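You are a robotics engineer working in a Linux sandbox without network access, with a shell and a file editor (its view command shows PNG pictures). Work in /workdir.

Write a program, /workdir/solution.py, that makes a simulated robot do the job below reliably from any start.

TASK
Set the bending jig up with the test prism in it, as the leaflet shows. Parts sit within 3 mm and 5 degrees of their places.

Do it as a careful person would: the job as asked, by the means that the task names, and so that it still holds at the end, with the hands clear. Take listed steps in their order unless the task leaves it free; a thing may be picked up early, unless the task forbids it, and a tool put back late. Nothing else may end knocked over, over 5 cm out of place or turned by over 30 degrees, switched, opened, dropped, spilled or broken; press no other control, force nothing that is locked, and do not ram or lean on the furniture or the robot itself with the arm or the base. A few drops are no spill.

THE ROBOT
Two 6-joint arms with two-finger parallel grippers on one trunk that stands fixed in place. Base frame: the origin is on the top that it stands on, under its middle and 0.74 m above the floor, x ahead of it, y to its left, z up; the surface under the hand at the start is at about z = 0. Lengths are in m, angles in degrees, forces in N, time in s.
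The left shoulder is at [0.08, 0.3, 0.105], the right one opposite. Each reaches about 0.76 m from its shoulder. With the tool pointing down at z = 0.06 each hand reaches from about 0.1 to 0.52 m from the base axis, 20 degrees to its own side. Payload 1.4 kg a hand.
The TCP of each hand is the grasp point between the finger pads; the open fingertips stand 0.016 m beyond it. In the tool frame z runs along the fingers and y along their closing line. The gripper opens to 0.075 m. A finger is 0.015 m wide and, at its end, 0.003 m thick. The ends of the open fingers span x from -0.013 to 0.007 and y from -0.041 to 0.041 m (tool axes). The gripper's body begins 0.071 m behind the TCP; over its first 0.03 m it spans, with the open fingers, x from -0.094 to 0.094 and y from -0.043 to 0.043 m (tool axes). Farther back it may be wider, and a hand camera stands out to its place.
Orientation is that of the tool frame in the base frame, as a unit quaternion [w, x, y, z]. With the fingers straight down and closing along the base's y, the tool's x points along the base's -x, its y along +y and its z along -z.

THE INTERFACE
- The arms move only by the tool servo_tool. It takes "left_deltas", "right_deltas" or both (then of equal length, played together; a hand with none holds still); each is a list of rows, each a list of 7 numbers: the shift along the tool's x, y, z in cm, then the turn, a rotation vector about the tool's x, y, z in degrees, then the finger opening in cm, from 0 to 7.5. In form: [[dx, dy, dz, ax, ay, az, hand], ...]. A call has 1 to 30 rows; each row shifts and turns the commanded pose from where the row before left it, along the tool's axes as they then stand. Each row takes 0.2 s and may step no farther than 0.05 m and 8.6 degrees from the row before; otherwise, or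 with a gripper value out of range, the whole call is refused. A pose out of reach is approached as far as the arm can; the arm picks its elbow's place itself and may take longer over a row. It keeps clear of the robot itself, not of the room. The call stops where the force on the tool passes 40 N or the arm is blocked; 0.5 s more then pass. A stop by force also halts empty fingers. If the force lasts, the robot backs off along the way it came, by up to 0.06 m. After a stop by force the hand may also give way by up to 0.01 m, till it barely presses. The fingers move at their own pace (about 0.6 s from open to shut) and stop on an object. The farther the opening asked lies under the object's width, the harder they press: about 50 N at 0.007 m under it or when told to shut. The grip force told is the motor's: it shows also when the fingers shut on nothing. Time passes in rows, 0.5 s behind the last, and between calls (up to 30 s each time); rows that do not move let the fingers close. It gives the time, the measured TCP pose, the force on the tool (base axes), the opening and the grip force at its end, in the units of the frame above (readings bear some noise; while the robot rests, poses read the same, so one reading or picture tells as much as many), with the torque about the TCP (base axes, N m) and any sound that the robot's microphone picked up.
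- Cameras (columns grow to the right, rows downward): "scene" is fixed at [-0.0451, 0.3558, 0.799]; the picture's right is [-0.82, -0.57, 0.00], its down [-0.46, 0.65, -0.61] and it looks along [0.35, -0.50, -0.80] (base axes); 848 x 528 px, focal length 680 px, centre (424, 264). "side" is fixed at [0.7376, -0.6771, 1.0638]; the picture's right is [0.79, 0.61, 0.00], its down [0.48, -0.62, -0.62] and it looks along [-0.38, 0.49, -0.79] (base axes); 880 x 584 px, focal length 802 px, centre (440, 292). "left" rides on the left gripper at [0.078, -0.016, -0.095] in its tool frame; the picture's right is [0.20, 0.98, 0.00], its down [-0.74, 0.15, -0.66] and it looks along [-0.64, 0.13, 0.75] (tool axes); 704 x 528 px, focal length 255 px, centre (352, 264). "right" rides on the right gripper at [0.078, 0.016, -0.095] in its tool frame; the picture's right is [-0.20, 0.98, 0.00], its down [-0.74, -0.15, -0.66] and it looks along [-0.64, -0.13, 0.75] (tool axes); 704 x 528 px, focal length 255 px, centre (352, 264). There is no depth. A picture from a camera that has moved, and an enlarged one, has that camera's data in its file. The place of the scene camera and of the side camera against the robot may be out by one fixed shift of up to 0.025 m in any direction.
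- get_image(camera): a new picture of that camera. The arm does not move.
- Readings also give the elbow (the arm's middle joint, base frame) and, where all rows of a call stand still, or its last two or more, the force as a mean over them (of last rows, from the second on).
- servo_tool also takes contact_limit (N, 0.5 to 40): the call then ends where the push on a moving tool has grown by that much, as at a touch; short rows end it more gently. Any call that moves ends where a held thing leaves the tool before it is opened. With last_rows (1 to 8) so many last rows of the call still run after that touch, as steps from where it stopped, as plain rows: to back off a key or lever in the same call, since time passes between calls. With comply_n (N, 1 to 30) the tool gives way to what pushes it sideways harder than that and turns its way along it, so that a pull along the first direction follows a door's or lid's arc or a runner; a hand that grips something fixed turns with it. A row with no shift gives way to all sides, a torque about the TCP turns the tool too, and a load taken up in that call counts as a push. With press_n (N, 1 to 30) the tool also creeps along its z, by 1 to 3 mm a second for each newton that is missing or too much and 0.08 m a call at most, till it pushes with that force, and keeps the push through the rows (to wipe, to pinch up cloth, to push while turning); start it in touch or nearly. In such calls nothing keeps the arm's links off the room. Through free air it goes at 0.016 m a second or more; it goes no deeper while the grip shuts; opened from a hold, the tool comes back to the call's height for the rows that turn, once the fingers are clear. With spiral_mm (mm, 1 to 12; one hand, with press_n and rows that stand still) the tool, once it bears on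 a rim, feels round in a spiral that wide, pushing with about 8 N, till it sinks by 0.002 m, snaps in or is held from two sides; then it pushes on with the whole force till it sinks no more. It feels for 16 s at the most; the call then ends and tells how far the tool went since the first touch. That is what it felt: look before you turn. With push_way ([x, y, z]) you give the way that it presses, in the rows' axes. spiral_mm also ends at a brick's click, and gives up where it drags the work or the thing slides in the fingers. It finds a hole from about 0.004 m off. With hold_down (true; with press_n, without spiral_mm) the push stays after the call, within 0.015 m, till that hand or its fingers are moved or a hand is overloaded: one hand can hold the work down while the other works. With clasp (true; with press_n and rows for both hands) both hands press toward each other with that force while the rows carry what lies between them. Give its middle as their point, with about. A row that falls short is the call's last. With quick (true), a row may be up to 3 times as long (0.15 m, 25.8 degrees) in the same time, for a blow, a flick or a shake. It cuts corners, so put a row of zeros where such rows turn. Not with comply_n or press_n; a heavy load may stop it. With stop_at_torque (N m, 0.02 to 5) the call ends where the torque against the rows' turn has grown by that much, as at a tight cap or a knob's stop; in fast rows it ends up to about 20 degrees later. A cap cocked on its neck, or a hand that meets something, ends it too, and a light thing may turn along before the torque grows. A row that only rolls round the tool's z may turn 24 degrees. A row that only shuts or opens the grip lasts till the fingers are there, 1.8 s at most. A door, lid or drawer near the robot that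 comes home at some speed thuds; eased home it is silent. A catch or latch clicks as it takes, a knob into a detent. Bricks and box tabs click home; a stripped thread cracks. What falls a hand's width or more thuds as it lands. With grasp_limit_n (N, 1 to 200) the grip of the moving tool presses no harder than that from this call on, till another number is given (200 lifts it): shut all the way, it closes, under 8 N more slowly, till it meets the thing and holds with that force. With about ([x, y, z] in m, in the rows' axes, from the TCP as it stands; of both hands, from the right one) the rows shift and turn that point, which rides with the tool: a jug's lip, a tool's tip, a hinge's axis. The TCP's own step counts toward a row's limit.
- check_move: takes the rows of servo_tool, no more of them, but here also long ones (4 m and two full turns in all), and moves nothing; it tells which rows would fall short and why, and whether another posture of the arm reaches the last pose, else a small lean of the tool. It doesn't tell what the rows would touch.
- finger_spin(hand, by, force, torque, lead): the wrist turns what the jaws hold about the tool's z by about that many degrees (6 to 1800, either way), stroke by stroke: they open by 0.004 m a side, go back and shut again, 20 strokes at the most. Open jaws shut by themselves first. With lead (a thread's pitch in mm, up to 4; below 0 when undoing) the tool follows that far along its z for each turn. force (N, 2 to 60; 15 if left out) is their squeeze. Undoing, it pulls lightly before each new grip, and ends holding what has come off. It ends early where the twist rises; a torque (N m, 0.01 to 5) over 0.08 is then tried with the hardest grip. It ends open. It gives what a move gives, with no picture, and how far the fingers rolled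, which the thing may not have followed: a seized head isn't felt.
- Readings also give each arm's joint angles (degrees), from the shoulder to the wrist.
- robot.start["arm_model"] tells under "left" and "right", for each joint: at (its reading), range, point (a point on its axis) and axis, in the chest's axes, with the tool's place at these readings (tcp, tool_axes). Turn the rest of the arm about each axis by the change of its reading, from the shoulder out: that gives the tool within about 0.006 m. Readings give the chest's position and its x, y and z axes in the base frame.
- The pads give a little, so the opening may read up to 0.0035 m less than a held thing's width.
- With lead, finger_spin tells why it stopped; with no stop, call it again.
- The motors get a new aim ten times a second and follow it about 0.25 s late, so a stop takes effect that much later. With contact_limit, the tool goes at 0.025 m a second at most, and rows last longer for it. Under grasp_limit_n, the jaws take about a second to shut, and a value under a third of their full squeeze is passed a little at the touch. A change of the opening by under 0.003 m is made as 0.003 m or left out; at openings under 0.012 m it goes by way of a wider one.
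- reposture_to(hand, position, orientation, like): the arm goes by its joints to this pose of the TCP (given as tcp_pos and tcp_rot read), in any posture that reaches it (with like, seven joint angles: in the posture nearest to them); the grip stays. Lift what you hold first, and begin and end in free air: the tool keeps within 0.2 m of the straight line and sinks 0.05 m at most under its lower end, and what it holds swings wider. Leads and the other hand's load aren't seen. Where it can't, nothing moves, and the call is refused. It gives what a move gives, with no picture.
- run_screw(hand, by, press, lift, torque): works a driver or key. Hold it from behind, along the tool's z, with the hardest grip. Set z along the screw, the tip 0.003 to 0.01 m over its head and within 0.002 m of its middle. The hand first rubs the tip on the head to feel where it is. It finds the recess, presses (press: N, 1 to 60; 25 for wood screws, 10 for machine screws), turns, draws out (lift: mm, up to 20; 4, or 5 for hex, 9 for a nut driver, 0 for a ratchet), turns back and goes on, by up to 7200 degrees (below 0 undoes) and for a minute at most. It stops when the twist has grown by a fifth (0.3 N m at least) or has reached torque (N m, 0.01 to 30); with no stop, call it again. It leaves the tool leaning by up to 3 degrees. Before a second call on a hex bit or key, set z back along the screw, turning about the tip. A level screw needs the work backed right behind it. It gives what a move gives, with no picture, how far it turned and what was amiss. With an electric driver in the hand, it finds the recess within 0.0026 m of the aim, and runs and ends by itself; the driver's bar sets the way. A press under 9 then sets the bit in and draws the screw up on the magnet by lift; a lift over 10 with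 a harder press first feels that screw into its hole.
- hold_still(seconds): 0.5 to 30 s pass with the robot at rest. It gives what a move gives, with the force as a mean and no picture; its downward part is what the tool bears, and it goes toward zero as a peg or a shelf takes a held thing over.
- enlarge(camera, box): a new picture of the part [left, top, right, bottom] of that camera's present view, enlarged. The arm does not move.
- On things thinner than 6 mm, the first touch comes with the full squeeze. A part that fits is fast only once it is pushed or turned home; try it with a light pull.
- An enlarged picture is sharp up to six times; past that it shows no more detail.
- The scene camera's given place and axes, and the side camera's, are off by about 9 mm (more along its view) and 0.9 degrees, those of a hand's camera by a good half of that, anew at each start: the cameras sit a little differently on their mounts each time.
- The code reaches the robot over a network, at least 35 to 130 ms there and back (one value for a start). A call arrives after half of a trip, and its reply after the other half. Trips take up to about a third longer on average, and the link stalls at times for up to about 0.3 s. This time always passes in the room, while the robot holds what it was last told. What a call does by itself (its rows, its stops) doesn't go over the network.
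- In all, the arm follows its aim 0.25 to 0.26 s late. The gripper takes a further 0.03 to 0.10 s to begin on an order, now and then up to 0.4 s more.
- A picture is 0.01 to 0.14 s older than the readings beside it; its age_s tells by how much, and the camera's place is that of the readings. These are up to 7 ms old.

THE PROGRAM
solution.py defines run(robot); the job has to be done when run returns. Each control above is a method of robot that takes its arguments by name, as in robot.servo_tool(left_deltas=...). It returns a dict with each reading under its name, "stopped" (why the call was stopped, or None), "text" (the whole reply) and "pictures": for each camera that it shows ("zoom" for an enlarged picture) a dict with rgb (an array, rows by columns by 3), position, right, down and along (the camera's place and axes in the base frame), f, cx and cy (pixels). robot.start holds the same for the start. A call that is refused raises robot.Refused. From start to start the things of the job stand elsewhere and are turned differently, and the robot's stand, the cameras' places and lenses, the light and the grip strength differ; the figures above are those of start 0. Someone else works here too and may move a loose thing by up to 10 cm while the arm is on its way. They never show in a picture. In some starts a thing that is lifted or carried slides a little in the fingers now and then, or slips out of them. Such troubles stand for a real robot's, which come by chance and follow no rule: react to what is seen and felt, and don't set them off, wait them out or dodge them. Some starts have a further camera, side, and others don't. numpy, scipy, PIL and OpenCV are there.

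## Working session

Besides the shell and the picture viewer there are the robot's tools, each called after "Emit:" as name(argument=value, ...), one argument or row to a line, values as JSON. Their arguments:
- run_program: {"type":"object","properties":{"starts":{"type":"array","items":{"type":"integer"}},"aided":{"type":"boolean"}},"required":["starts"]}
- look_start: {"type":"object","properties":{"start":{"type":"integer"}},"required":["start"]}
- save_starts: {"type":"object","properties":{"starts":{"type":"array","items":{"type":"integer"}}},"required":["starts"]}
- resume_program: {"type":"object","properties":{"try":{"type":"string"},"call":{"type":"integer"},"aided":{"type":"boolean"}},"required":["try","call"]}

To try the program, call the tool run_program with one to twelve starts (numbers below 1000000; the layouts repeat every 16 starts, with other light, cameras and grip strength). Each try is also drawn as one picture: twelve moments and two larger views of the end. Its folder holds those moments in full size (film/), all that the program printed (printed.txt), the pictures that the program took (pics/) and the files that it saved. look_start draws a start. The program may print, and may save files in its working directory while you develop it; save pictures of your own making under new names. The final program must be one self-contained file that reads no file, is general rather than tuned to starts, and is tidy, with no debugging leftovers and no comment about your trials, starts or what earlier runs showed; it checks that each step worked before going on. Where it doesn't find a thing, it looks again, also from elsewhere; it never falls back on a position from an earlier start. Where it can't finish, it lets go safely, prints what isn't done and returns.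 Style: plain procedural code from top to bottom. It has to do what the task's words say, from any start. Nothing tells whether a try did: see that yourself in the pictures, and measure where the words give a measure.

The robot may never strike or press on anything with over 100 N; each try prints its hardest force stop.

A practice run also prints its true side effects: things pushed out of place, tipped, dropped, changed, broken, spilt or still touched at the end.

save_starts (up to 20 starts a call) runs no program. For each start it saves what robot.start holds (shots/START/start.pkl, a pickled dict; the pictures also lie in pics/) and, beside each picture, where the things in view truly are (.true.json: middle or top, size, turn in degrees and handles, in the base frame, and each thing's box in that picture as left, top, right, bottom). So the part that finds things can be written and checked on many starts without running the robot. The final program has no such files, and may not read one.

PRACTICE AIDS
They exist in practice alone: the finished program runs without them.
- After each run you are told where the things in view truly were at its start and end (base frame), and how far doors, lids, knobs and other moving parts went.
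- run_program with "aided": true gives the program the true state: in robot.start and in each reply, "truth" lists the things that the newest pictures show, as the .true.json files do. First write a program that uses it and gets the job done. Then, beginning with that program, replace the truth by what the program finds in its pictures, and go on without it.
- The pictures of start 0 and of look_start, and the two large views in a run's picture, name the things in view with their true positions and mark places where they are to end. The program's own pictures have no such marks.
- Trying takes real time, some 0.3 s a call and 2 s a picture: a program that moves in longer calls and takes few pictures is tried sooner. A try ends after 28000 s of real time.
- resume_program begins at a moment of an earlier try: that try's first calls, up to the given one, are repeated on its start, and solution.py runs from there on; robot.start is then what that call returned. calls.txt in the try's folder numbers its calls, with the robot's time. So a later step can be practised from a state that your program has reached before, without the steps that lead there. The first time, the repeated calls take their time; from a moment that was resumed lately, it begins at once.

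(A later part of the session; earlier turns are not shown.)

```bash
cd /workdir; wc -l src/*.py; tail -n 15 runs/021_start112/log.txt | cut -c1-220; echo ----; tail -n 15 runs/021_start114/log.txt | cut -c1-220; ls runs/021_start112 runs/021_start114; cat build.sh
```

```text
  134 src/1_geometry.py
  235 src/2_models.py
  264 src/3_fit.py
  145 src/4_belief.py
  119 src/5_arm.py
  249 src/6_look.py
  280 src/7_plan.py
  416 src/8_job.py
 1842 total
[155 341s]   shift r z=107 err [-0.2  0.6  1.4] 0.5 F [0. 1. 3.] w=12.9 sag [ 0.3 -0.3 -0.  -0.3  0.4  0.1]
[156 341s]   fit #59 right f438 base s=0.80 sh=0.47 chi=1 [0.3 0.5 0.1] [-0.   0.  -0.1]
[156 341s]   fit #59 right f438 base s=0.80 sh=0.47 chi=0 [0.3 0.5 0. ] [-0.1  0.  -0.2]
[156 341s]   fit #59 right f438 column s=0.92 sh=0.55 chi=0 [-0.2  0.   0. ] [0.  0.2 0. ]
[156 341s]   fit #59 right f438 column s=0.91 sh=0.55 chi=0 [-0.3  0.   0. ] [0.  0.3 0. ]
[156 341s]   SEAT column 2 [ 0.2 -0.6  0.2] [-0.2 -0.2 -0.2]
[157 345s]   fingers right 26 25.9 0.1
[158 347s]   shift r z=154 err [ 0.5  1.6 -0.1] 0.4 F [-1. -2. -3.] w=25.9 sag [ 0.3 -0.3 -0.  -0.3  0.4  0.1]
[159 347s]   fit #60 right f399 base s=0.79 sh=0.51 chi=1 [-0.5 -0.6 -0.1] [-0.2  0.   0.1]
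[159 347s]   fit #60 right f399 base s=0.79 sh=0.51 chi=0 [-0.5 -0.6 -0.2] [-0.3  0.   0.1]
[159 347s]   fit #60 right f399 column s=0.82 sh=0.78 chi=0 [-0.2  0.4  0.2] [-0.1 -0.2 -0. ]
[159 347s] CHECK column 2 [-0.1 -0.4  0.2] 0.3
[159 347s] PLAN crosshead ('right', 2.63, [36, 53, 57, 37, -31, -38], [69, -18, 129, 39, 35, 44], [14.0, 0.0, 24.0], 56)
[160 363s]   swing r z=72 err [0.1 1.5 7.3] 0.8 F [-1. -1.  2.] w=55.9 sag [ 0.   0.1  0.2 -0.1  0.  -0.2]
[161 363s]   fit #61 right f468 crosshead s=0.85 sh=0.94 chi=1 [ 2.  -2.4  1.8] [-0.1 -0.3  0.2]
----
[143 312s]   fit #50 right f419 base s=0.76 sh=0.51 chi=0 [-0.1 -0.5 -0.4] [-0.2  0.   0. ]
[143 312s]   fit #50 right f419 column s=0.87 sh=0.78 chi=0 [-0.1  0.2 -0. ] [-0.1 -0.1 -0. ]
[143 312s] CHECK column 2 [-0.3 -0.  -0. ] 0.1
[143 312s] PLAN crosshead ('left', 2.13, [-20, 5, 126, 20, -17, -28], [-35, 23, 82, 67, 34, 72], [11.0, 0.0, 26.0], 56)
[145 323s]   swing r z=248 err [-0.7  1.6 -0.8] 0.5 F [-2. -1.  4.] w=25.9 sag [ 0.1 -0.1 -0.3 -0.2  0.1  0.1]
[147 333s]   swing l z=74 err [-0.3 -0.8  2.6] 0.7 F [-0. -2.  2.] w=55.9 sag [-0.1  0.2 -0.4  0.1  0.1 -0.1]
[148 333s]   fit #51 left f434 crosshead s=0.86 sh=0.94 chi=1 [-0.6 -0.6  0.5] [-0.   0.1  0. ]
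[148 333s]   fit #51 left f434 crosshead s=0.86 sh=0.94 chi=0 [-0.7 -0.6  0.5] [-0.   0.1  0.1]
[149 335s]   swing l z=64 err [ 0.2 -0.5  1.5] 0.2 F [-1. -1.  3.] w=55.9 sag [-0.   0.2 -0.3 -0.1  0.1  0.1]
[150 337s]   shift l z=28 err [-0.6  0.8  0.5] 0.2 F [ 2. -3.  4.] w=55.9 sag [-0.   0.2 -0.3 -0.1  0.1  0.1]
[151 337s]   fit #52 left f419 crosshead s=0.86 sh=1.00 chi=0 [-0.   0.1  0.2] [ 0.1 -0.1 -0. ]
[151 337s]   fit #52 left f419 crosshead s=0.86 sh=1.00 chi=0 [-0.   0.2  0.2] [ 0.1 -0.1 -0. ]
[152 339s]   fingers left 0 31.6 60.0
[153 342s]   shift l z=88 err [ -8.7   3.1 -13.6] 2.9 F [-1. -1. -7.] w=31.6 sag [-0.   0.2 -0.3 -0.1  0.1  0.1]
[154 342s]   fit #53 left f433 crosshead s=0.83 sh=1.00 chi=0 [ 0.1 -0.2  0.2] [ 0.  -0.2 -0. ]
runs/021_start112:
log.txt
pics
printed.txt
solution.py

runs/021_start114:
log.txt
pics
printed.txt
solution.py
#!/bin/sh
cd /workdir; cat src/*.py > solution.py; [ "$1" = final ] || cat dev/hooks.py >> solution.py; python3 -c "exec(open('solution.py').read())"; wc -l solution.py
```

```bash
cd /workdir; cat src/8_job.py
```

```text
# ---------------------------------------------------------------- finding the things

ON_BOARD = {"roller 1": shifted(20, 0, 21) @ spun(0, 90), "roller 2": shifted(75, 0, 21) @ spun(0, 90),
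            "column 1": shifted(-60, 35, 63), "column 2": shifted(-60, -35, 63)}
SEATS = {"roller": [shifted(x, 0, 35) @ spun(0, 90) for x in (50, -50)], "prism": [shifted(0, 0, 60)],
         "column": [shifted(0, y, 73) for y in (58, -58)],
         "crosshead": [shifted(0, 0, 80) @ spun(2, 90)], "pad": [shifted(0, 0, 31)]}
VIEW_POINTS = [np.array([x, y, 0]) for y, x in product((0.13, 0.4, -0.13, -0.4), (0.24, 0.46))]
VIEW_REACH = (0.2, 0.2)
LEDGES = {"board": (8, 19), "base": (18, 32, 48)}
BIG_THINGS, LOOSE_PARTS = ("leaflet", "base", "board"), ("crosshead", "prism", "pad")
seats = {}


def fixed_cameras():
    return [camera for camera in FIXED_CAMERAS if camera in rig["robot"].start["pictures"]]


def lookouts(near):
    """Pictures from one place after the other, each with the part of the table to search in it."""
    for hand in HANDS:
        if np.linalg.norm(true_tool(hand)[:2, 3] - near[:2]) < 0.1:
            yield shoot(hand), near, NEARBY
    yield view(near), near, NEARBY
    for hand in HANDS:
        park(hand)
    for camera in fixed_cameras():
        yield shoot(camera), TABLE_MIDDLE, TABLE_REACH
    for hand, roll in product(HANDS, (-50, 50)):
        yield view(near, [hand], roll), near, NEARBY
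    for point in sorted(VIEW_POINTS, key=lambda point: np.linalg.norm(point - near)):
        yield view(point), point, VIEW_REACH


def places_on(on, name, picture, near):
    """Where a picture may show a part on a support: in its holder or seat, or lying on or against it."""
    places = [local for support, local in homes(name)
              if support == on and np.linalg.norm((pose_of(on) @ local)[:2, 3] - near[:2]) < 0.06]
    for height in LEDGES.get(on, ()):
        entries = candidates(name, picture, turned_rests(name, 2), pose_of(on)[:3, 3] + height * MM * UP, NEARBY)
        places += [inverse(pose_of(on)) @ camera_pose(picture) @ entry["seen"] for entry in entries[:2] if entry["merit"] > 0.2]
    return places


def seek_on_supports(name, picture, near):
    """Searches a hand's picture for a part on the board or on the jig."""
    best = FOUND, None
    supports = [on for on in ("board", "base") if sight(on, picture, least_share=0.1)]
    for on in supports + ["crosshead"] * (name == "pad" and "base" in supports):
        for local in places_on(on, name, picture, near):
            things[name] = {"on": on, "local": local}
            result = refit(name, picture, (4, 4, 5), (7, 7, 7), 16, 1)
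            body = [(model_of(name), pose_of(on) @ result["local"])]
            merit = merit_of(name, picture, result, screens_for(picture, [name]))
            if merit > best[0] and lowest(body) > -4 * MM and clearance(body, obstacles([name])) < 5 * MM:
                best = merit, {"on": on, "local": result["local"]}
            del things[name]
    if best[1]:
        things[name] = best[1]
    return name in things


def find(name):
    """Finds a thing whose place is not known, looking from one place after the other."""
    places = [TABLE_MIDDLE] + [place for place in last_places.get(name, []) if not is_ruled_out(name, place)]
    near = pose_of(name)[:3, 3] if name in things else places[-1]
    for picture, centre, reach in lookouts(near):
        if picture and (name in ORDER and picture["camera"] in HANDS and seek_on_supports(name, picture, near)
                        or seek(name, picture, turned_rests(name, 4), centre, reach)):
            return
    last_places[name] = [near]
    raise Mishap(f"the {name} can't be found")


def notice(picture, centre, reach):
    """Takes in a picture: the big things once more, and in a part of the table those not yet found."""
    for name in (BIG_THINGS + LOOSE_PARTS) * bool(picture):
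        if name not in things:
            seek(name, picture, turned_rests(name), *(BACK_OF_TABLE if name == "leaflet" else (centre, reach)))
        elif name in BIG_THINGS:
            sight(name, picture, least_share=0.3)


def start_up(robot):
    """Lifts the hands off the table's things, finds how their cameras sit, and parks them."""
    rig["robot"] = robot
    start_belief()
    things.clear()
    arms.update({hand: {"opening": WIDE_OPEN, "mount": MOUNTS[hand]} for hand in HANDS})
    take_readings(robot.start)
    for hand in HANDS:
        forget_command(hand)
    for hand in HANDS:
        swing_through(hand, [lifted(hand, true_tool(hand), rise * MM) for rise in (25, 70)])
        calibrated = calibrate_camera(hand)
        if calibrated:
            notice(shoot(hand), true_tool(hand)[:3, 3], VIEW_REACH)
        park(hand)
        if not calibrated and not calibrate_camera(hand):
            raise Mishap(f"the {hand} camera does not show the fingers")


def survey():
    """Finds all the things, and ties the cameras and both arms together by looks at the base and the board."""
    for camera in fixed_cameras():
        notice(shoot(camera), TABLE_MIDDLE, TABLE_REACH)
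    for point in VIEW_POINTS:
        if any(name not in things for name in ("base", "board") + LOOSE_PARTS):
            notice(view(point), point, VIEW_REACH)
    for name, hands, roll in [*product(["base"], (["left"], ["right"]), (-35, 35)), ("board", HANDS, 0)]:
        if name not in things:
            find(name)
        picture = view(pose_of(name)[:3, 3], hands, roll)
        if picture and not sight_or_seek(name, picture):
            find(name)
        elif picture and "leaflet" in things:
            sight("leaflet", picture, least_share=0.3)
        elif picture:
            seek("leaflet", picture, turned_rests("leaflet"), *BACK_OF_TABLE)
    things.update({name: {"on": "board", "local": local} for name, local in ON_BOARD.items()})


def allot_seats():
    """Gives each part its seat; the first of two twins gets the one farther from the arm beside the board."""
    foot = moved(inverse(pose_of("base")), ROOT["left" if pose_of("board")[1, 3] > 0 else "right"])
    for name in ORDER:
        choice = sorted(SEATS[kind(name)], key=lambda seat: -np.linalg.norm(seat[:3, 3] - foot))
        seats[name] = choice[name.endswith("2")]


# ---------------------------------------------------------------- taking and setting down

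def support_of(name):
    return "crosshead" if name == "pad" else "base"


def is_seated(name):
    axis, local, seat = PARTS[kind(name)]["axis"], things[name]["local"], seats[name]
    return (things[name]["on"] == support_of(name) and "seen" in things[name] and gap(seat, local)[0] < 2.7 * MM
            and abs(seat[:3, axis] @ local[:3, axis]) > np.cos(4.5 * DEG))


def homes(name):
    """A part's seat, its holder, and its twin's seat while that is empty, as (support, pose on it) pairs."""
    twins = [other for other in ORDER if other != name and kind(other) == kind(name) and not is_fitted(other)]
    return ([(support_of(name), seats[name])] + [("board", ON_BOARD[name]) for _ in range(name in ON_BOARD)]
            + [("base", seats[twin]) for twin in twins])


def stations(name):
    """A part's seat, then its other homes from which a hand can bring it there; as (support, pose in the world)."""
    (on, seat), *others = [(on, pose_of(on) @ local) for on, local in homes(name)]
    yield on, seat
    yield from ((on, pose) for on, pose in others if best_hold(name, all_holds(name), pose, seat))


def sight_support(hand, on, picture):
    """Makes sure of where the base, the board or the fitted crosshead is."""
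    if things[on]["on"] != "table":
        sight(things[on]["on"], picture)
        if not measure(on, picture):
            raise Mishap(f"the {on} can't be made out")
    elif not sight(on, picture):
        if not sight_or_seek(on, shoot(hand)):
            find(on)
        raise Mishap(f"the {on} was not seen where it had been")


def look_at(hand, name):
    """Measures a part that lies before the hand."""
    on = things[name]["on"]
    corners = moved(pose_of(name), model_of(name)["corners"])
    picture = shoot(hand, np.vstack([corners, box_around(corners.mean(0), 40 * MM if on == "table" else 55 * MM)]))
    if on == "table":
        seen = sight(name, picture)
    else:
        sight_support(hand, on, picture)
        seen = measure(name, picture)
    if not seen:
        lose(name)
        raise Mishap(f"the {name} is not where it should be")


def in_fingers(hand):
    return abs(arms[hand]["width"] - arms[hand]["grip"] + 1) < 4


def check_hold(hand, name):
    if not in_fingers(hand):
        raise Mishap(f"the {name} is not in the fingers")


def take(name):
    """Grips a part, if possible so that the hand can bring it to one of its stations, and lifts it clear."""
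    plan = plan_take(name, (pose for _, pose in stations(name)))
    if not plan:
        lose(name)
        raise Mishap(f"no hand can take the {name} where it seems to lie")
    hand, planned = plan["hand"], plan["take"] @ plan["grasp"]
    grasp, rise = inverse(pose_of(name)) @ planned, height_to_clear(name, pose_of(name), planned)
    slack = min(PARTS[kind(name)]["slack"], (plan["opening"] - plan["width"]) / 2.8) * MM
    tips = MM * np.array([[0, side * max(15, plan["width"] / 2), 12] for side in (1, -1)])

    def tool_by_sight():
        look_at(hand, name)
        distance, angle = gap(pose_of(name) @ grasp, planned)
        if distance > 20 * MM or angle > 10 * DEG:
            raise Mishap(f"the {name} lies elsewhere than thought")
        return pose_of(name) @ grasp

    tried_poses.setdefault(name, []).append((hand, planned))
    turn_to(hand)
    arms[hand].update(opening=plan["opening"], grip=plan["width"])
    travel(hand, true_tool(hand, lifted(hand, planned, rise + 10 * MM)))
    tool = tool_by_sight()
    if is_seated(name):
        return
    for leeway in (1, 1.15, 1.3):
        line_up(hand, raised(tool, rise), tips, 0.55 * slack)
        shift_height(hand, tool[2, 3] - true_tool(hand)[2, 3] + 0.4 * slack)
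        tool = tool_by_sight()
        for _ in range(3):
            if 0.5 * slack < true_tool(hand)[2, 3] - tool[2, 3] and held_up(hand) < 9 * MM:
                shift_height(hand, tool[2, 3] - true_tool(hand)[2, 3])
        if np.abs(moved(inverse(tool) @ true_tool(hand), tips) - tips).max() < leeway * slack:
            break
        shift_height(hand, rise)
    else:
        raise Mishap(f"the fingers don't get to the {name}")
    offset = (inverse(true_tool(hand)) @ tool)[:3, 3] * [1, 0, 1]
    set_fingers(hand, 0)
    things[name] = {"on": hand, "local": frame(offset) @ inverse(plan["grasp"]), "tries": 0}
    check_hold(hand, name)
    last_places[name] = []
    shift_height(hand, height_to_free(name), 8 * MM)
    learn_sag(hand)
    look_at_held(hand, name)


def look_at_held(hand, name, on=None, around=np.zeros((0, 3))):
    """Measures a held part, and in the same picture the support that lies under it, if one is named."""
    check_hold(hand, name)
    corners = moved(pose_of(name), model_of(name)["corners"])
    picture = shoot(hand, np.vstack([corners, corners - SLIDE * UP, around]))
    if on:
        sight_support(hand, on, picture)
    if not (measure_held(name, picture) or measure_held(name, shoot(hand))):
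        raise Mishap(f"the {name} can't be made out in the fingers")


def look_at_seat(hand, name, on, seat):
    """The pose of a held part on the support of its seat."""
    look_at_held(hand, name, on, box_around(moved(pose_of(on), seat[:3, 3] * [1, 1, 0] + 35 * MM * UP), 45 * MM))
    return inverse(pose_of(on)) @ pose_of(name)


def lower(hand, name, level, press):
    """Lowers a held part in short steps till it is at this height, or holds the tool so far above its aim."""
    for _ in range(16):
        left = pose_of(name)[2, 3] - level
        if left < 1.2 * MM or held_up(hand) > press:
            return
        shift_height(hand, -min(left + 1.5 * MM, press + 2.5 * MM - held_up(hand)), 5 * MM)


def let_go(hand, name):
    set_fingers(hand, release_opening(arms[hand]["grip"]))
    shift_height(hand, height_to_clear(name, pose_of(name), true_tool(hand)), 10 * MM)
    learn_sag(hand)
    look_at(hand, name)


def set_in(hand, name, on, seat):
    """Brings a held part over a seat, lines it up by sight, lowers it till it sits, and lets go."""
    part, planned = PARTS[kind(name)], things[name]["local"]
    corners = model_of(name)["corners"]
    corners = corners[moved(seat, corners)[:, 2] < moved(seat, corners)[:, 2].min() + 12 * MM]

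    def tool_at(height):
        return raised(pose_of(on) @ seat @ inverse(things[name]["local"]), height)

    tried_poses[name].append((hand, tool_at(0)))
    travel(hand, tool_at(height_to_free(name)))
    for look in range(6):
        miss = moved(look_at_seat(hand, name, on, seat), corners) - moved(seat, corners)
        distance, angle = gap(inverse(things[name]["local"]), inverse(planned))
        if distance > 6 * MM or angle > 6 * DEG:
            raise Mishap(f"the {name} has slid in the fingers")
        if look and np.linalg.norm(miss[:, :2], axis=1).max() < (1.1 + 0.1 * look) * MM:
            break
        line_up(hand, tool_at((part["entry"] + 5) * MM), moved(things[name]["local"], corners), 0.9 * MM)
    else:
        raise Mishap(f"the {name} can't be lined up with its seat")
    for press, enough in ((part["press"], 2.5), (1.8 * part["press"], part["guided"])):
        lower(hand, name, (pose_of(on) @ seat)[2, 3], press * MM)
        height = (look_at_seat(hand, name, on, seat)[2, 3] - seat[2, 3]) / MM
        if height < enough:
            things[name] = {"on": on, "local": seat}
            let_go(hand, name)
            return
        if held_up(hand) > part["press"] * MM and abs(height - part["entry"]) < 2:
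            break
    raise Mishap(f"the {name} does not go home")


def lay_aside(hand, name):
    spot = plan_lay_aside(hand, name, [pose for _, pose in stations(name)])
    travel(hand, raised(spot @ inverse(things[name]["local"]), height_to_free(name)))
    look_at_held(hand, name)
    lower(hand, name, spot[2, 3] - 6 * MM, 7 * MM)
    put_on_table(name, spot, PLACE_DOUBT / 8)
    let_go(hand, name)


def set_down(hand, name):
    """Lowers a part that is held in an unknown way till it rests, right where it is, and lets go."""
    if arms[hand]["width"] > 3:
        for _ in range(3):
            lower(hand, name, 0, 4 * MM)
    lose(name)
    set_fingers(hand, release_opening(max(arms[hand]["grip"], round(arms[hand]["width"]))))


def get_clear(name):
    """After a mishap: notes a part that has left its hold, and lifts the hands out of the work."""
    for hand in HANDS:
        if name in held_by(hand) and not in_fingers(hand):
            set_down(hand, name)
        others = obstacles(held_by(hand))
        for height in np.arange(0, 80, 10) * MM:
            bodies = hand_bodies(hand, raised(true_tool(hand, arms[hand]["aim"]), height))
            if clearance(bodies, others) > 10 * MM and lowest(bodies) > 25 * MM:
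                break
        if height:
            shift_height(hand, height, 8 * MM)


# ---------------------------------------------------------------- the job

def put(name):
    """Puts a held part in the first station that the hand can reach, or else on the table.

    After three tries at its seat it is put elsewhere, to be taken anew.
    """
    hand, tries = things[name]["on"], things[name]["tries"]
    things[name]["tries"] += 1
    for on, pose in islice(stations(name), tries // 3, None):
        plan = plan_put(hand, name, pose)
        if plan:
            set_in(hand, name, on, inverse(pose_of(on)) @ plan["put"])
            return
    lay_aside(hand, name)


def advance(name):
    """Takes the step that the part's state calls for."""
    if name not in things:
        find(name)
    elif is_seated(name):
        things[name]["fitted"] = True
    elif things[name]["on"] in HANDS:
        put(name)
    else:
        take(name)


def persist(name, step, done, patience):
    """Repeats a step of the work on a part till it is done or keeps failing alike; tells whether it is done."""
    mishaps = []
    for _ in range(patience):
        if done(name) or len(mishaps) > 4 and len(set(mishaps[-5:])) == 1:
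            break
        try:
            if mishaps:
                get_clear(name)
            step(name)
            mishaps = []
        except Mishap as mishap:
            print(f"Trying again, as {mishap}.")
            mishaps.append(str(mishap))
    return done(name)


def is_down(name):
    return name not in things or things[name]["on"] not in HANDS


def give_up(name):
    """Puts a held part away, or failing that sets it down right where it is."""
    if not persist(name, put, is_down, 6):
        set_down(things[name]["on"], name)
        get_clear(name)


def go_away(hand):
    try:
        park(hand)
    except Mishap as mishap:
        print(f"The {hand} hand is not parked, as {mishap}.")


def run(robot):
    try:
        start_up(robot)
        survey()
        allot_seats()
        for name in ORDER:
            if not persist(name, advance, is_fitted, 24):
                give_up(name)
                break
    except Mishap as mishap:
        print(f"Stopping, as {mishap}.")
    for hand in HANDS:
        go_away(hand)
    missing = [name for name in ORDER if not is_fitted(name)]
    print("Not fitted: " + ", ".join(missing) + "." if missing else "The jig is set up.")
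```

```bash
cd /workdir; cat src/6_look.py
```

```text
# ---------------------------------------------------------------- looking

MOUNTS = {"left": frame((0.078, -0.016, -0.0945), turn(np.array([-34.31, -27.97, 74.7]) * DEG)),
          "right": frame((0.078, 0.016, -0.095), turn(np.array([-29.48, -36.21, 96.83]) * DEG))}
SEARCH_STEP = {"base": 5, "board": 5, "leaflet": 9, "prism": 4, "crosshead": 4, "pad": 3, "roller": 3, "column": 3}
# The ways in which each thing can rest on the table, the usual one first.
RESTS = {"leaflet": [spun(2, -90)], "base": [np.eye(4)], "board": [np.eye(4)], "prism": [shifted(0, 0, 20)],
         "roller": [shifted(0, 0, 5) @ spun(0, 90)], "column": [shifted(0, 0, 7) @ spun(0, 90)],
         "crosshead": [shifted(0, 0, z) @ spun(0, tilt) for z, tilt in ((0, 0), (15.5, 90), (39, 180))],
         "pad": [shifted(0, 0, z) @ spun(0, tilt) for z, tilt in ((0, 0), (5.5, 43), (17, 90), (22, 180))]}
TABLE_MIDDLE, TABLE_REACH = np.array([0.36, 0, 0]), (0.32, 0.58)
BACK_OF_TABLE = np.array([0.68, 0, 0]), (0.2, 0.35)
NEARBY = (0.14, 0.14)
FOUND = 0.5


def least_score(name):
    """The score from which a thing on the table counts as seen; bright steel stands out little there."""
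    return 0.4 if kind(name) in RODS else FOUND


def links_model(hand):
    """A rough shape of an arm as it stands."""
    model = empty_model()
    pan, shoulder = arms[hand]["joints"][:2]
    elbow = ROOT[hand] + about(2, pan) @ [0.02 + UPPER_ARM * np.sin(shoulder), 0, UPPER_ARM * np.cos(shoulder)]
    wrist = moved(true_tool(hand), -WRIST_TO_TCP) + WRIST_LINK * UP
    cube = np.array(list(product((-40, 40), repeat=3)))
    for a, b in ((ROOT[hand], elbow), (elbow, wrist)):
        add_hull(model, np.vstack([a / MM + cube, b / MM + cube]))
    return model


def as_picture(shot, camera):
    u, _, v = np.linalg.svd(np.stack([shot["right"], shot["down"], shot["along"]], 1))
    picture = {key: shot[key] for key in ("rgb", "f", "cx", "cy")}
    picture.update(camera=camera, given=frame(shot["position"], u @ v))
    if camera in HANDS:
        picture.update(joints=arms[camera]["joints"], fingers=finger_model(round(arms[camera]["width"])))
    else:
        picture["arms"] = [body for hand in HANDS for body in (
            (links_model(hand), np.eye(4)), (hand_model(WIDE_OPEN), true_tool(hand)))]
    return picture


def shoot(camera, focus=None):
    """A new picture, enlarged to show the points of the world in `focus` if that is given."""
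    if focus is not None:
        lens = rig["robot"].start["pictures"][camera]
        size = np.array(lens["rgb"].shape[1::-1])
        spots = np.clip(pixels(lens, moved(inverse(camera_pose(as_picture(lens, camera))), focus)), 0, size)
        half = size * np.clip((np.ptp(spots, axis=0) / size).max() + 0.08, 0.3 if camera in HANDS else 0.2, 1) / 2
        if half[0] < 0.42 * size[0]:
            middle = np.clip((spots.min(0) + spots.max(0)) / 2, half, size - half)
            box = np.round([*(middle - half), *(middle + half)]).astype(int).tolist()
            return as_picture(rig["robot"].enlarge(camera=camera, box=box)["pictures"]["zoom"], camera)
    return as_picture(rig["robot"].get_image(camera=camera)["pictures"][camera], camera)


def screens_for(picture, names):
    """All that may hide the named things, in the camera's frame."""
    back = inverse(camera_pose(picture))
    screens = [(model, back @ pose) for model, pose in obstacles(names) + picture.get("arms", [])]
    if picture["camera"] in HANDS:
        screens.append((picture["fingers"], inverse(arms[picture["camera"]]["mount"])))
    return screens


def best_fit(picture, model, expected, doubt, screens, starts, enough=0.6):
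    """Fits a model from one start after the other, till one does well."""
    best = None
    for start in starts:
        result = fit(picture, model, expected, doubt, screens, start, (4, 2.5, 1.5, 0.8, 0.5))
        if best is None or worth(result) > worth(best):
            best = result
        if best["score"] > enough:
            break
    return fit(picture, model, expected, doubt, screens, best["pose"], (0.5, 0.3))


def scattered(model, expected, doubt, count):
    """The expected pose, and others such as the doubt allows."""
    draws = np.random.default_rng(0).normal(size=(count, 6)) * np.linspace(0, 1.5, count)[:, None] ** 0.5
    return (twisted(expected, change, model["middle"]) for change in draws @ np.linalg.cholesky(doubt).T)


def doubt_about(local, pivot, shifts, turns):
    """The doubt of a pose that may be out by so many mm and degrees along the axes it is given in."""
    R = local[:3, :3].T
    slopes = np.block([[R, R @ np.cross(moved(local, pivot), np.eye(3))], [0 * R, R]])
    return (slopes * np.concatenate([np.array(shifts) * MM, np.array(turns) * DEG]) ** 2) @ slopes.T


def calibrate_camera(hand):
    """Finds how the hand's camera sits by looking at the fingers."""
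    picture = shoot(hand, moved(true_tool(hand), MM * np.array(list(product((-30, 8), (-52, 52), (-20, 18))))))
    model, expected = picture["fingers"], inverse(MOUNTS[hand])
    doubt = doubt_about(expected, model["middle"], (5, 5, 5), (0.35, 0.35, 0.35))
    result = best_fit(picture, model, expected, doubt, [], scattered(model, expected, doubt, 14), 0.75)
    if result["score"] > FOUND:
        arms[hand]["mount"] = inverse(result["pose"])
    return result["score"] > FOUND


def merit_of(name, picture, result, screens):
    """How surely a fit shows the thing: by its edges, its surface and the share of it that is in view."""
    if kind(name) in RODS:
        surface = 1.7 * gloss_match(picture, model_of(name), result["pose"], screens)
    else:
        surface = 0.45 + 0.8 * colour_match(picture, camera_pose(picture), model_of(name), result["pose"], screens)
    return worth(result) * min(1, surface)


def is_ruled_out(name, place):
    """Whether a part has been given up twice at this place since it was last in a hand."""
    return sum(np.linalg.norm(place - other) < 15 * MM for other in last_places.get(name, [])) > 1


def candidates(name, picture, rests, centre, reach):
    """Places at the centre's height where the picture may show a thing, the best first, each with its merit."""
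    model, camera, screens = model_of(name), camera_pose(picture), screens_for(picture, [name])
    back = inverse(camera)
    others = obstacles([name, "leaflet"] + [other for other in things if things[other]["on"] in (name, *HANDS)])
    entries = []
    for pose in search(picture, camera, screens, model, rests, centre, reach, SEARCH_STEP[kind(name)] * MM):
        if clearance([(model, pose)], others) > -15 * MM and not is_ruled_out(name, moved(pose, model["middle"])):
            doubt = doubt_about(frame(R=pose[:3, :3]), np.zeros(3), (8, 8, 10), (2, 2, 6))
            result = fit(picture, model, back @ pose, doubt, screens, back @ pose, (4, 2.5, 1.5, 1))
            merit = merit_of(name, picture, result, screens)
            entries.append({"merit": merit, "pose": pose, "seen": result["pose"], "picture": picture})
    return sorted(entries, key=lambda entry: -entry["merit"])


def better(first, second):
    """The second of two fits only where it does clearly better."""
    return second if worth(second) > worth(first) + 0.035 else first


def sight(name, picture, starts=None, least_share=0.0):
    """Looks for a thing on the table about where it is expected, and learns from it."""
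    riders = ["prism"] if name == "base" and is_fitted("prism") else []
    model = {**model_of(name), "riders": [(model_of(other), things[other]["local"]) for other in riders]}
    screens = screens_for(picture, [name, *riders])
    expected, _, doubt = expectation(name, picture, belief["mean"])
    if visible_edges(picture, model, expected, screens)[2] < least_share:
        return False
    result = best_fit(picture, model, expected, doubt, screens, starts or [expected])
    blur = np.sqrt(np.trace(doubt[:3, :3]))
    if not starts and (result["score"] < 0.62 or blur > 6 * MM):
        pose = pose_of(name)
        rests = [spun(2, yaw) @ frame((0, 0, pose[2, 3]), pose[:3, :3]) for yaw in (-10, -5, 0, 5, 10)]
        near = candidates(name, picture, rests, pose[:3, 3] * [1, 1, 0], (2 * blur + 12 * MM,) * 2)
        starts = [entry["seen"] for entry in near[:2]]
    doubt = doubt + 100 * MODEL_DOUBT
    result = better(result, best_fit(picture, model, expected, doubt, screens, starts or [result["pose"]], 1))
    change = twist(expected, result["pose"], model["middle"])
    if result["score"] < least_score(name) or result["count"] < 50 or change @ np.linalg.solve(doubt, change) > 50:
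        return False
    learn(name, picture, result)
    return True


def adopt(name, entry):
    """Takes a candidate for the thing's new place, if it stands a closer look."""
    before = things.get(name), belief["mean"].copy(), belief["doubt"].copy()
    put_on_table(name, entry["pose"])
    if sight(name, entry["picture"], [entry["seen"]]):
        return True
    things[name], belief["mean"], belief["doubt"] = before
    if not things[name]:
        del things[name]
    return False


def turned(spot, rest, turns):
    return [spot @ spun(2, yaw) @ rest for yaw in turns]


def turned_rests(name, count=1):
    """The first so many of a thing's rests, each turned in all the ways that look different."""
    rests, before = [], frame(R=pose_of(name)[:3, :3]) if name in things else np.eye(4)
    for rest in RESTS[kind(name)][:count]:
        level = abs(rest[2, 2]) > 0.99
        turns = {"leaflet": range(-44, 45, 4), "board": range(0, 360, 6), "pad": [0] if level else range(0, 360, 20),
                 "crosshead": range(0, 180 if level else 360, 6)}.get(kind(name), range(-90, 90, 6))
        rests += turned(before, rest, turns)
    return rests


def seek(name, picture, rests, centre, reach):
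    """Searches a part of the table for a thing, and checks the likely places in enlarged pictures."""
    model, checked = model_of(name), []
    for entry in candidates(name, picture, rests, centre * [1, 1, 0], reach)[:4]:
        place = moved(entry["pose"], model["middle"])
        if entry["merit"] < 0.65 * least_score(name) or any(np.linalg.norm(place - other) < 15 * MM for other in checked):
            continue
        checked.append(place)
        if entry["merit"] < 0.68 or len(rests) > 60 or kind(name) == "pad":
            close = shoot(picture["camera"], box_around(place, model["radius"] + 15 * MM))
            entry = max([{"merit": 0}] + candidates(name, close, rests, entry["pose"][:3, 3] * [1, 1, 0], (0.025, 0.025)),
                        key=lambda other: other["merit"])
        if entry["merit"] > least_score(name) and adopt(name, entry):
            return True
    return False


def sight_or_seek(name, picture):
    """Looks for the base or the board where it is expected, and else as far round as it may have been moved."""
    return sight(name, picture) or seek(name, shoot(picture["camera"]), turned_rests(name), pose_of(name)[:3, 3], NEARBY)


def refit(name, picture, shifts, turns, tries, enough=0.7):
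    """Fits a thing that may be out by so many mm and degrees along the axes of what it rides on."""
    model, local = model_of(name), things[name]["local"]
    expected = inverse(camera_pose(picture)) @ pose_of(name)
    pivot = model["middle"] - (0 if things[name]["on"] in HANDS else local[:3, :3].T @ moved(local, model["middle"]))
    doubt = doubt_about(local, pivot, shifts, turns)
    result = best_fit(picture, model, expected, doubt, screens_for(picture, [name]),
                      scattered(model, expected, doubt, tries), enough)
    return {**result, "local": local @ inverse(expected) @ result["pose"]}


def accept(name, result, least=FOUND):
    if result["score"] > least and result["count"] >= 20:
        things[name].update(local=result["local"], seen=True)
    return things[name]["local"] is result["local"]


def measure(name, picture, least=FOUND):
    """Measures how a part sits in its holder or seat."""
    return accept(name, refit(name, picture, (1.8, 1.8, 1.2), (2.5, 2.5, 2.5), 12), least)


def measure_held(name, picture):
    """Measures how a part sits in the fingers; it may have slid or swung between them."""
    best = refit(name, picture, (3, 0.4, 3), (0.6, 4, 0.6), 4)
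    for _ in range(3):
        wide = refit(name, picture, (7, 0.4, 9), (0.6, 12, 0.6), 40, 1)
        if better(best, wide) is best:
            break
        best = wide
        accept(name, best)
    return accept(name, best)


def box_around(point, half):
    return point + half * np.array(list(product((-1, 1), repeat=3)))
```

```bash
cd /workdir; cat src/7_plan.py
```

```text
# ---------------------------------------------------------------- planning

def spins(step):
    return [spun(2, angle) for angle in range(0, 360, step)]


def grasps(width, opening, heights, depths, tilts, offsets=(0,), cost=0, roll=0):
    """Tool poses in a part's frame, with the width gripped, the opening to come with, and a cost.

    The pads meet the part at a height and an offset from its origin, so far (depth) beyond the TCP.
    """
    return [{"width": width, "opening": opening, "cost": cost + abs(offset) / 25,
             "grasp": shifted(offset, 0, height) @ spun(1, -tilt) @ frame(R=DOWN) @ spun(2, roll) @ shifted(1, 0, -depth)}
            for offset, height, depth, tilt in product(offsets, heights, depths, tilts)]


# The dearer grasps are for rods that lie on a flat or close beside something, and for a pad that has
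# turned over: it is first stood on its rim, and turned the rest of the way with a second hold.
GRASPS = {"roller": grasps(10, 24, (0, 5), (10.5, 12.5), range(70, 141, 10))
          + grasps(10, 18, (-10, 0, 10), (13,), range(70, 121, 10), cost=2)
          + grasps(64, 75, (0,), (12.5,), (90,), cost=3, roll=90),
          "column": grasps(14, 40, (24, 36), (9, 12), range(0, 71, 10))
          + grasps(14, 28, (10, 24, 38), (13.5,), range(50, 111, 10), cost=1),
          "prism": grasps(40, 64, (-2,), (9,), range(-30, 41, 5)),
          "crosshead": grasps(31, 56, (21,), (9,), range(-30, 46, 5), (0, 24)),
          "pad": grasps(34, 58, (15,), (9,), range(-50, 71, 10))
          + grasps(34, 58, (12,), (13,), (45, 50, 143), cost=1)}
ROD_TURNS = [flip @ spin for flip in (np.eye(4), spun(0, 180)) for spin in spins(10)]
# For each kind of part, in mm: the slack allowed in taking it, how far above its seat it comes free and is
# safely guided, and how far the soft arm may aim below it to press it home. Then its main axis, and the
# turns that leave it as it is.
PARTS = {"roller": {"slack": 2, "entry": 18, "guided": 7, "press": 7, "axis": 2, "turns": ROD_TURNS},
         "column": {"slack": 4, "entry": 22, "guided": 6, "press": 7, "axis": 2, "turns": ROD_TURNS},
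         "prism": {"slack": 5, "entry": 12, "guided": 4, "press": 7, "axis": 0,
                   "turns": [spun(0, roll) @ spin for roll in range(0, 360, 90) for spin in spins(180)]},
         "crosshead": {"slack": 4, "entry": 48, "guided": 7, "press": 6, "axis": 0, "turns": spins(180)},
         "pad": {"slack": 2.5, "entry": 9, "guided": 6, "press": 3.5, "axis": 2, "turns": spins(10)}}
SPOTS = [frame((x, y, 0)) for x, y in product(np.arange(0.17, 0.54, 0.045), np.arange(-0.36, 0.37, 0.045))]
FAR = 30 * MM
SLIDE = 18 * MM
PARKED = np.array([-15, 90, 78, 0]) * DEG
# The room to be left in the joints and round the hand, when a grasp is chosen and when it is a given.
WIDE_MARGINS, NARROW_MARGINS = (3 * DEG, 0.8 * MM), (1.5 * DEG, -1 * MM)


def distance_to(model, points):
    points = points[((points > model["low"] - FAR) & (points < model["high"] + FAR)).all(1)]
    if not len(points):
        return np.inf
    return np.maximum.reduceat(points @ model["planes"][:, :3].T + model["planes"][:, 3], model["first_planes"], 1).min()


def clearance(bodies, others):
    """The least gap between some (model, pose) pairs and others, up to FAR; below 0 where they overlap."""
    least = FAR
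    for (a, A), (b, B) in product(bodies, others):
        if np.linalg.norm(moved(A, a["middle"]) - moved(B, b["middle"])) < a["radius"] + b["radius"] + FAR:
            T = inverse(B) @ A
            spare = 10 * MM if b is MODELS["leaflet"] else 0
            least = min(least, distance_to(b, moved(T, a["probes"])) - spare,
                        distance_to(a, moved(inverse(T), b["probes"])) - spare)
    return least


def lowest(bodies):
    return min(moved(pose, model["corners"])[:, 2].min() for model, pose in bodies)


def height_to_clear(name, pose, tool):
    """How far the tool must rise for its fingertips to be well above a part."""
    top = moved(pose, model_of(name)["corners"])[:, 2].max()
    return max(top - moved(tool, 16 * MM * UP)[2] + 12 * MM, 25 * MM)


def height_to_free(name):
    """How far a part must rise to be well out of its seat or holder."""
    return max(PARTS[kind(name)]["entry"] + 12, 32) * MM


def strain(hand, tool, rise, least_room):
    """How awkward it is for the arm to hold the tool so, and so much higher; infinite if it can't."""
    joints = joints_to(hand, tool)
    room = joint_room(joints)
    if room > least_room:
        room = min(room, joint_room(joints_to(hand, raised(tool, rise))))
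    if room < least_room:
        return np.inf
    return ((np.arccos(min(-tool[2, 2], 1)) / (40 * DEG)) ** 2 + max(0, 1.25 - room / (8 * DEG)) ** 2
            + 0.3 * (joints[5] / (100 * DEG)) ** 2 + max(0, 2 - joints[2] / (25 * DEG)) ** 2)


def wear(name, hand, tool):
    """The cost of coming back to a tool pose that has been tried for a part, so that other ways get their turn."""
    gaps = [gap(tool, pose) for other, pose in tried_poses.get(name, []) if other == hand]
    return 0.4 * sum(distance < 20 * MM and angle < 8 * DEG for distance, angle in gaps)


def release_opening(width):
    return min(width + 12, WIDE_OPEN)


def best_turn(name, pose, hold, opening, bound, margins):
    """The cheapest of a part's like poses at which it can be taken or left with this hold, and the cost."""
    least_room, least_gap = margins
    options = []
    for like in PARTS[kind(name)]["turns"]:
        tool = pose @ like @ hold["grasp"]
        if tool[2, 2] < -0.3:
            rise = max(height_to_clear(name, pose, tool), height_to_free(name))
            cost = strain(hold["hand"], tool, rise, least_room)
            if cost < bound:
                options.append((cost + wear(name, hold["hand"], tool), rise, pose @ like))
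    best, others = (bound, None), obstacles([name])
    for cost, rise, like in sorted(options, key=lambda option: option[0]):
        if cost >= best[0]:
            break
        room, tool = FAR, like @ hold["grasp"]
        for height in (0, rise / 3, rise):
            body = [(hand_model(opening), raised(tool, height))]
            room = min(room, lowest(body), clearance(body, others + [(model_of(name), pose)])) if room > least_gap else room
        cost += max(0, 1.6 - room / (2.5 * MM)) ** 2
        if room > least_gap and cost < best[0] and clearance([(hand_model(hold["width"]), tool)], others) > least_gap / 2:
            best = cost, like
    return best


def all_holds(name):
    return [{**grasp, "hand": hand} for grasp in GRASPS[kind(name)] for hand in HANDS]


def best_hold(name, holds, take=None, put=None, margins=WIDE_MARGINS):
    """The cheapest of some holds to take a part at one pose and put it at another, or None."""
    best = {"cost": 14.0}
    for hold in holds:
        plan = dict(hold)
        for step, pose, opening in (("put", put, release_opening(hold["width"])), ("take", take, hold["opening"])):
            if pose is not None:
                more, plan[step] = best_turn(name, pose, hold, opening, best["cost"] - plan["cost"], margins)
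                if plan[step] is None:
                    break
                plan["cost"] += more
        else:
            best = plan
    return best if "hand" in best else None


def plan_take(name, goals):
    """How to take a part, if possible so that the same hold brings it to one of the goals; or None."""
    holds, pose = all_holds(name), pose_of(name)
    return (next(filter(None, (best_hold(name, holds, pose, goal) for goal in goals)), None)
            or best_hold(name, holds, pose) or best_hold(name, holds, pose, margins=NARROW_MARGINS))


def plan_put(hand, name, goal):
    """How the hand can put a part at a goal, as it holds it now, or None."""
    hold = {"hand": hand, "grasp": inverse(things[name]["local"]), "width": arms[hand]["grip"], "opening": 0, "cost": 0}
    return best_hold(name, [hold], put=goal, margins=NARROW_MARGINS)


def plan_lay_aside(hand, name, goals):
    """Where on the table to leave a held part, if possible so that a hand can take it on to one of the goals.

    If the hold allows none of its rests, it is left just as it hangs in the fingers.
    """
    onward = [(goal, [hold for hold in all_holds(name) if best_hold(name, [hold], put=goal)]) for goal in goals]
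    others, near = obstacles([name]), (pose_of(name)[:3, 3] + goals[0][:3, 3]) / 2
    rests = turned(np.eye(4), RESTS[kind(name)][0], range(0, 180, 30))
    if name == "pad":
        rests = rests[:1] + turned(np.eye(4), RESTS["pad"][2], range(0, 360, 30))
    pose = frame(R=pose_of(name)[:3, :3])
    bodies = [(model_of(name), pose), (hand_model(release_opening(arms[hand]["grip"])), pose @ inverse(things[name]["local"]))]
    as_held = turned(np.eye(4), raised(pose, MM - lowest(bodies)), range(0, 360, 30))
    options = []
    for choice, spot in product((rests, as_held), sorted(SPOTS, key=lambda spot: np.linalg.norm(spot[:3, 3] - near))):
        if choice is as_held and options:
            break
        for pose in (spot @ rest for rest in choice):
            plan = clearance([(model_of(name), pose)], others) > 25 * MM and plan_put(hand, name, pose)
            if plan:
                sequels = filter(None, (best_hold(name, holds, pose, goal) for goal, holds in onward))
                options.append((plan["cost"] + next(sequels, {"cost": 100})["cost"], plan["put"]))
        if any(cost < 2 + len(options) / 15 for cost, _ in options):
            break
    if not options:
        raise Mishap(f"there is no free spot for the {name}")
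    return min(options, key=lambda option: option[0])[1]


def tilted(hand, tool, degrees):
    """The tool with its fingers tilted away from the arm's foot."""
    outward = unit((tool[:3, 3] - ROOT[hand]) * [1, 1, 0])
    return frame(tool[:3, 3], turn(np.cross(outward, UP) * degrees * DEG) @ tool[:3, :3])


def lifted(hand, tool, height):
    """Joint angles for the tool so much higher, and tilted as far as the wrist needs; or None."""
    for tilt in range(0, 61, 3):
        joints = joints_to(hand, tilted(hand, raised(tool, height), tilt))
        if joint_room(joints) > 0.5 * DEG:
            return joints
    return None


def hand_bodies(hand, tool, slide=0.0):
    """The hand and what it holds; the latter also as it would hang after sliding down so far."""
    return ([(hand_model(round(max(arms[hand]["width"], arms[hand]["opening"]))), tool)]
            + [(model_of(name), raised(tool @ things[name]["local"], -drop)) for name in held_by(hand) for drop in {0, slide}])


def travel(hand, goal):
    """Takes the tool to a pose by the lowest free way: up, across and down, if need be with the arm drawn in.

    Lifting doesn't get it away from tall things, so there it keeps about the room that its ends leave.
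    """
    tall = obstacles([name for name in things if name != "leaflet"])
    low = obstacles(held_by(hand) + ["leaflet"])[1:]
    tools, floor = (true_tool(hand), goal), 50 * MM if held_by(hand) else 135 * MM
    tall_spare = min(14 * MM, *(clearance(hand_bodies(hand, tool), tall) - 8 * MM for tool in tools))

    def is_free(corners, spare=14 * MM, floor=floor, slide=0.0):
        for a, b in zip(corners, corners[1:]):
            for share in np.linspace(0, 1, int(np.abs(b - a).max() / (2.5 * DEG)) + 2):
                bodies = hand_bodies(hand, true_tool(hand, a + share * (b - a)), slide)
                if lowest(bodies) < floor - slide or clearance(bodies, low) < spare or clearance(bodies, tall) < tall_spare:
                    return False
        return True

    ends = []
    for tool in tools:
        spare = min(clearance(hand_bodies(hand, tool), low), 8 * MM) - 2 * MM
        tops = [(height, lifted(hand, tool, height * MM)) for height in (0, 15, 35, 60, 90, 120, 160, 200)]
        ends.append([(height, top) for height, top in tops
                     if top is not None and is_free([top, top]) and is_free([joints_to(hand, tool), top], spare, -1)])
    ways = sorted(product(*ends), key=lambda pair: pair[0][0] + pair[1][0])
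    for slide, drawn_in, ((_, a), (height, b)) in product((SLIDE, 0), (False, True), ways):
        corners = [a, np.array([(a[0] + b[0]) / 2, *PARKED, (a[5] + b[5]) / 2]), b] if drawn_in else [a, b]
        if is_free(corners, slide=slide):
            swing_through(hand, corners + [joints_to(hand, goal)] * bool(height))
            return
    raise Mishap(f"there is no free way for the {hand} arm")


def park_pose(hand):
    return true_tool(hand, np.array([np.pi / 2 if hand == "left" else -np.pi / 2, *PARKED, 0]))


def park(hand):
    if gap(true_tool(hand), park_pose(hand))[0] > 30 * MM:
        travel(hand, park_pose(hand))


def turn_to(hand):
    """Gets the other arm out of this one's way."""
    park(HANDS[hand == "left"])


def view_pose(hand, point, roll=0):
    """A free pose from which the hand's camera looks down on a point, and its cost."""
    best, others = (np.inf, None), obstacles()
    for tilt, spin in product(range(10, 56, 15), (0, 30, -30, 60, -60)):
        pan = np.arctan2(*(point - ROOT[hand])[1::-1])
        tool = tilted(hand, frame(point, about(2, pan + (roll + spin) * DEG) @ DOWN), tilt)
        tool = tool @ frame((0, 0, (0.175 - point[2]) / tool[2, 2]))
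        cost = strain(hand, tool, 0, WIDE_MARGINS[0]) + abs(spin) / 30
        if cost < best[0] and clearance(hand_bodies(hand, tool), others) > 20 * MM:
            best = cost, tool
    return best


def view(point, hands=HANDS, roll=0):
    """A picture of a point's surroundings by the hand that gets there more easily, or None."""
    hand = min(hands, key=lambda hand: np.linalg.norm(point - ROOT[hand]))
    tool = view_pose(hand, point, roll)[1]
    if tool is None:
        return None
    turn_to(hand)
    travel(hand, tool)
    return shoot(hand)
```

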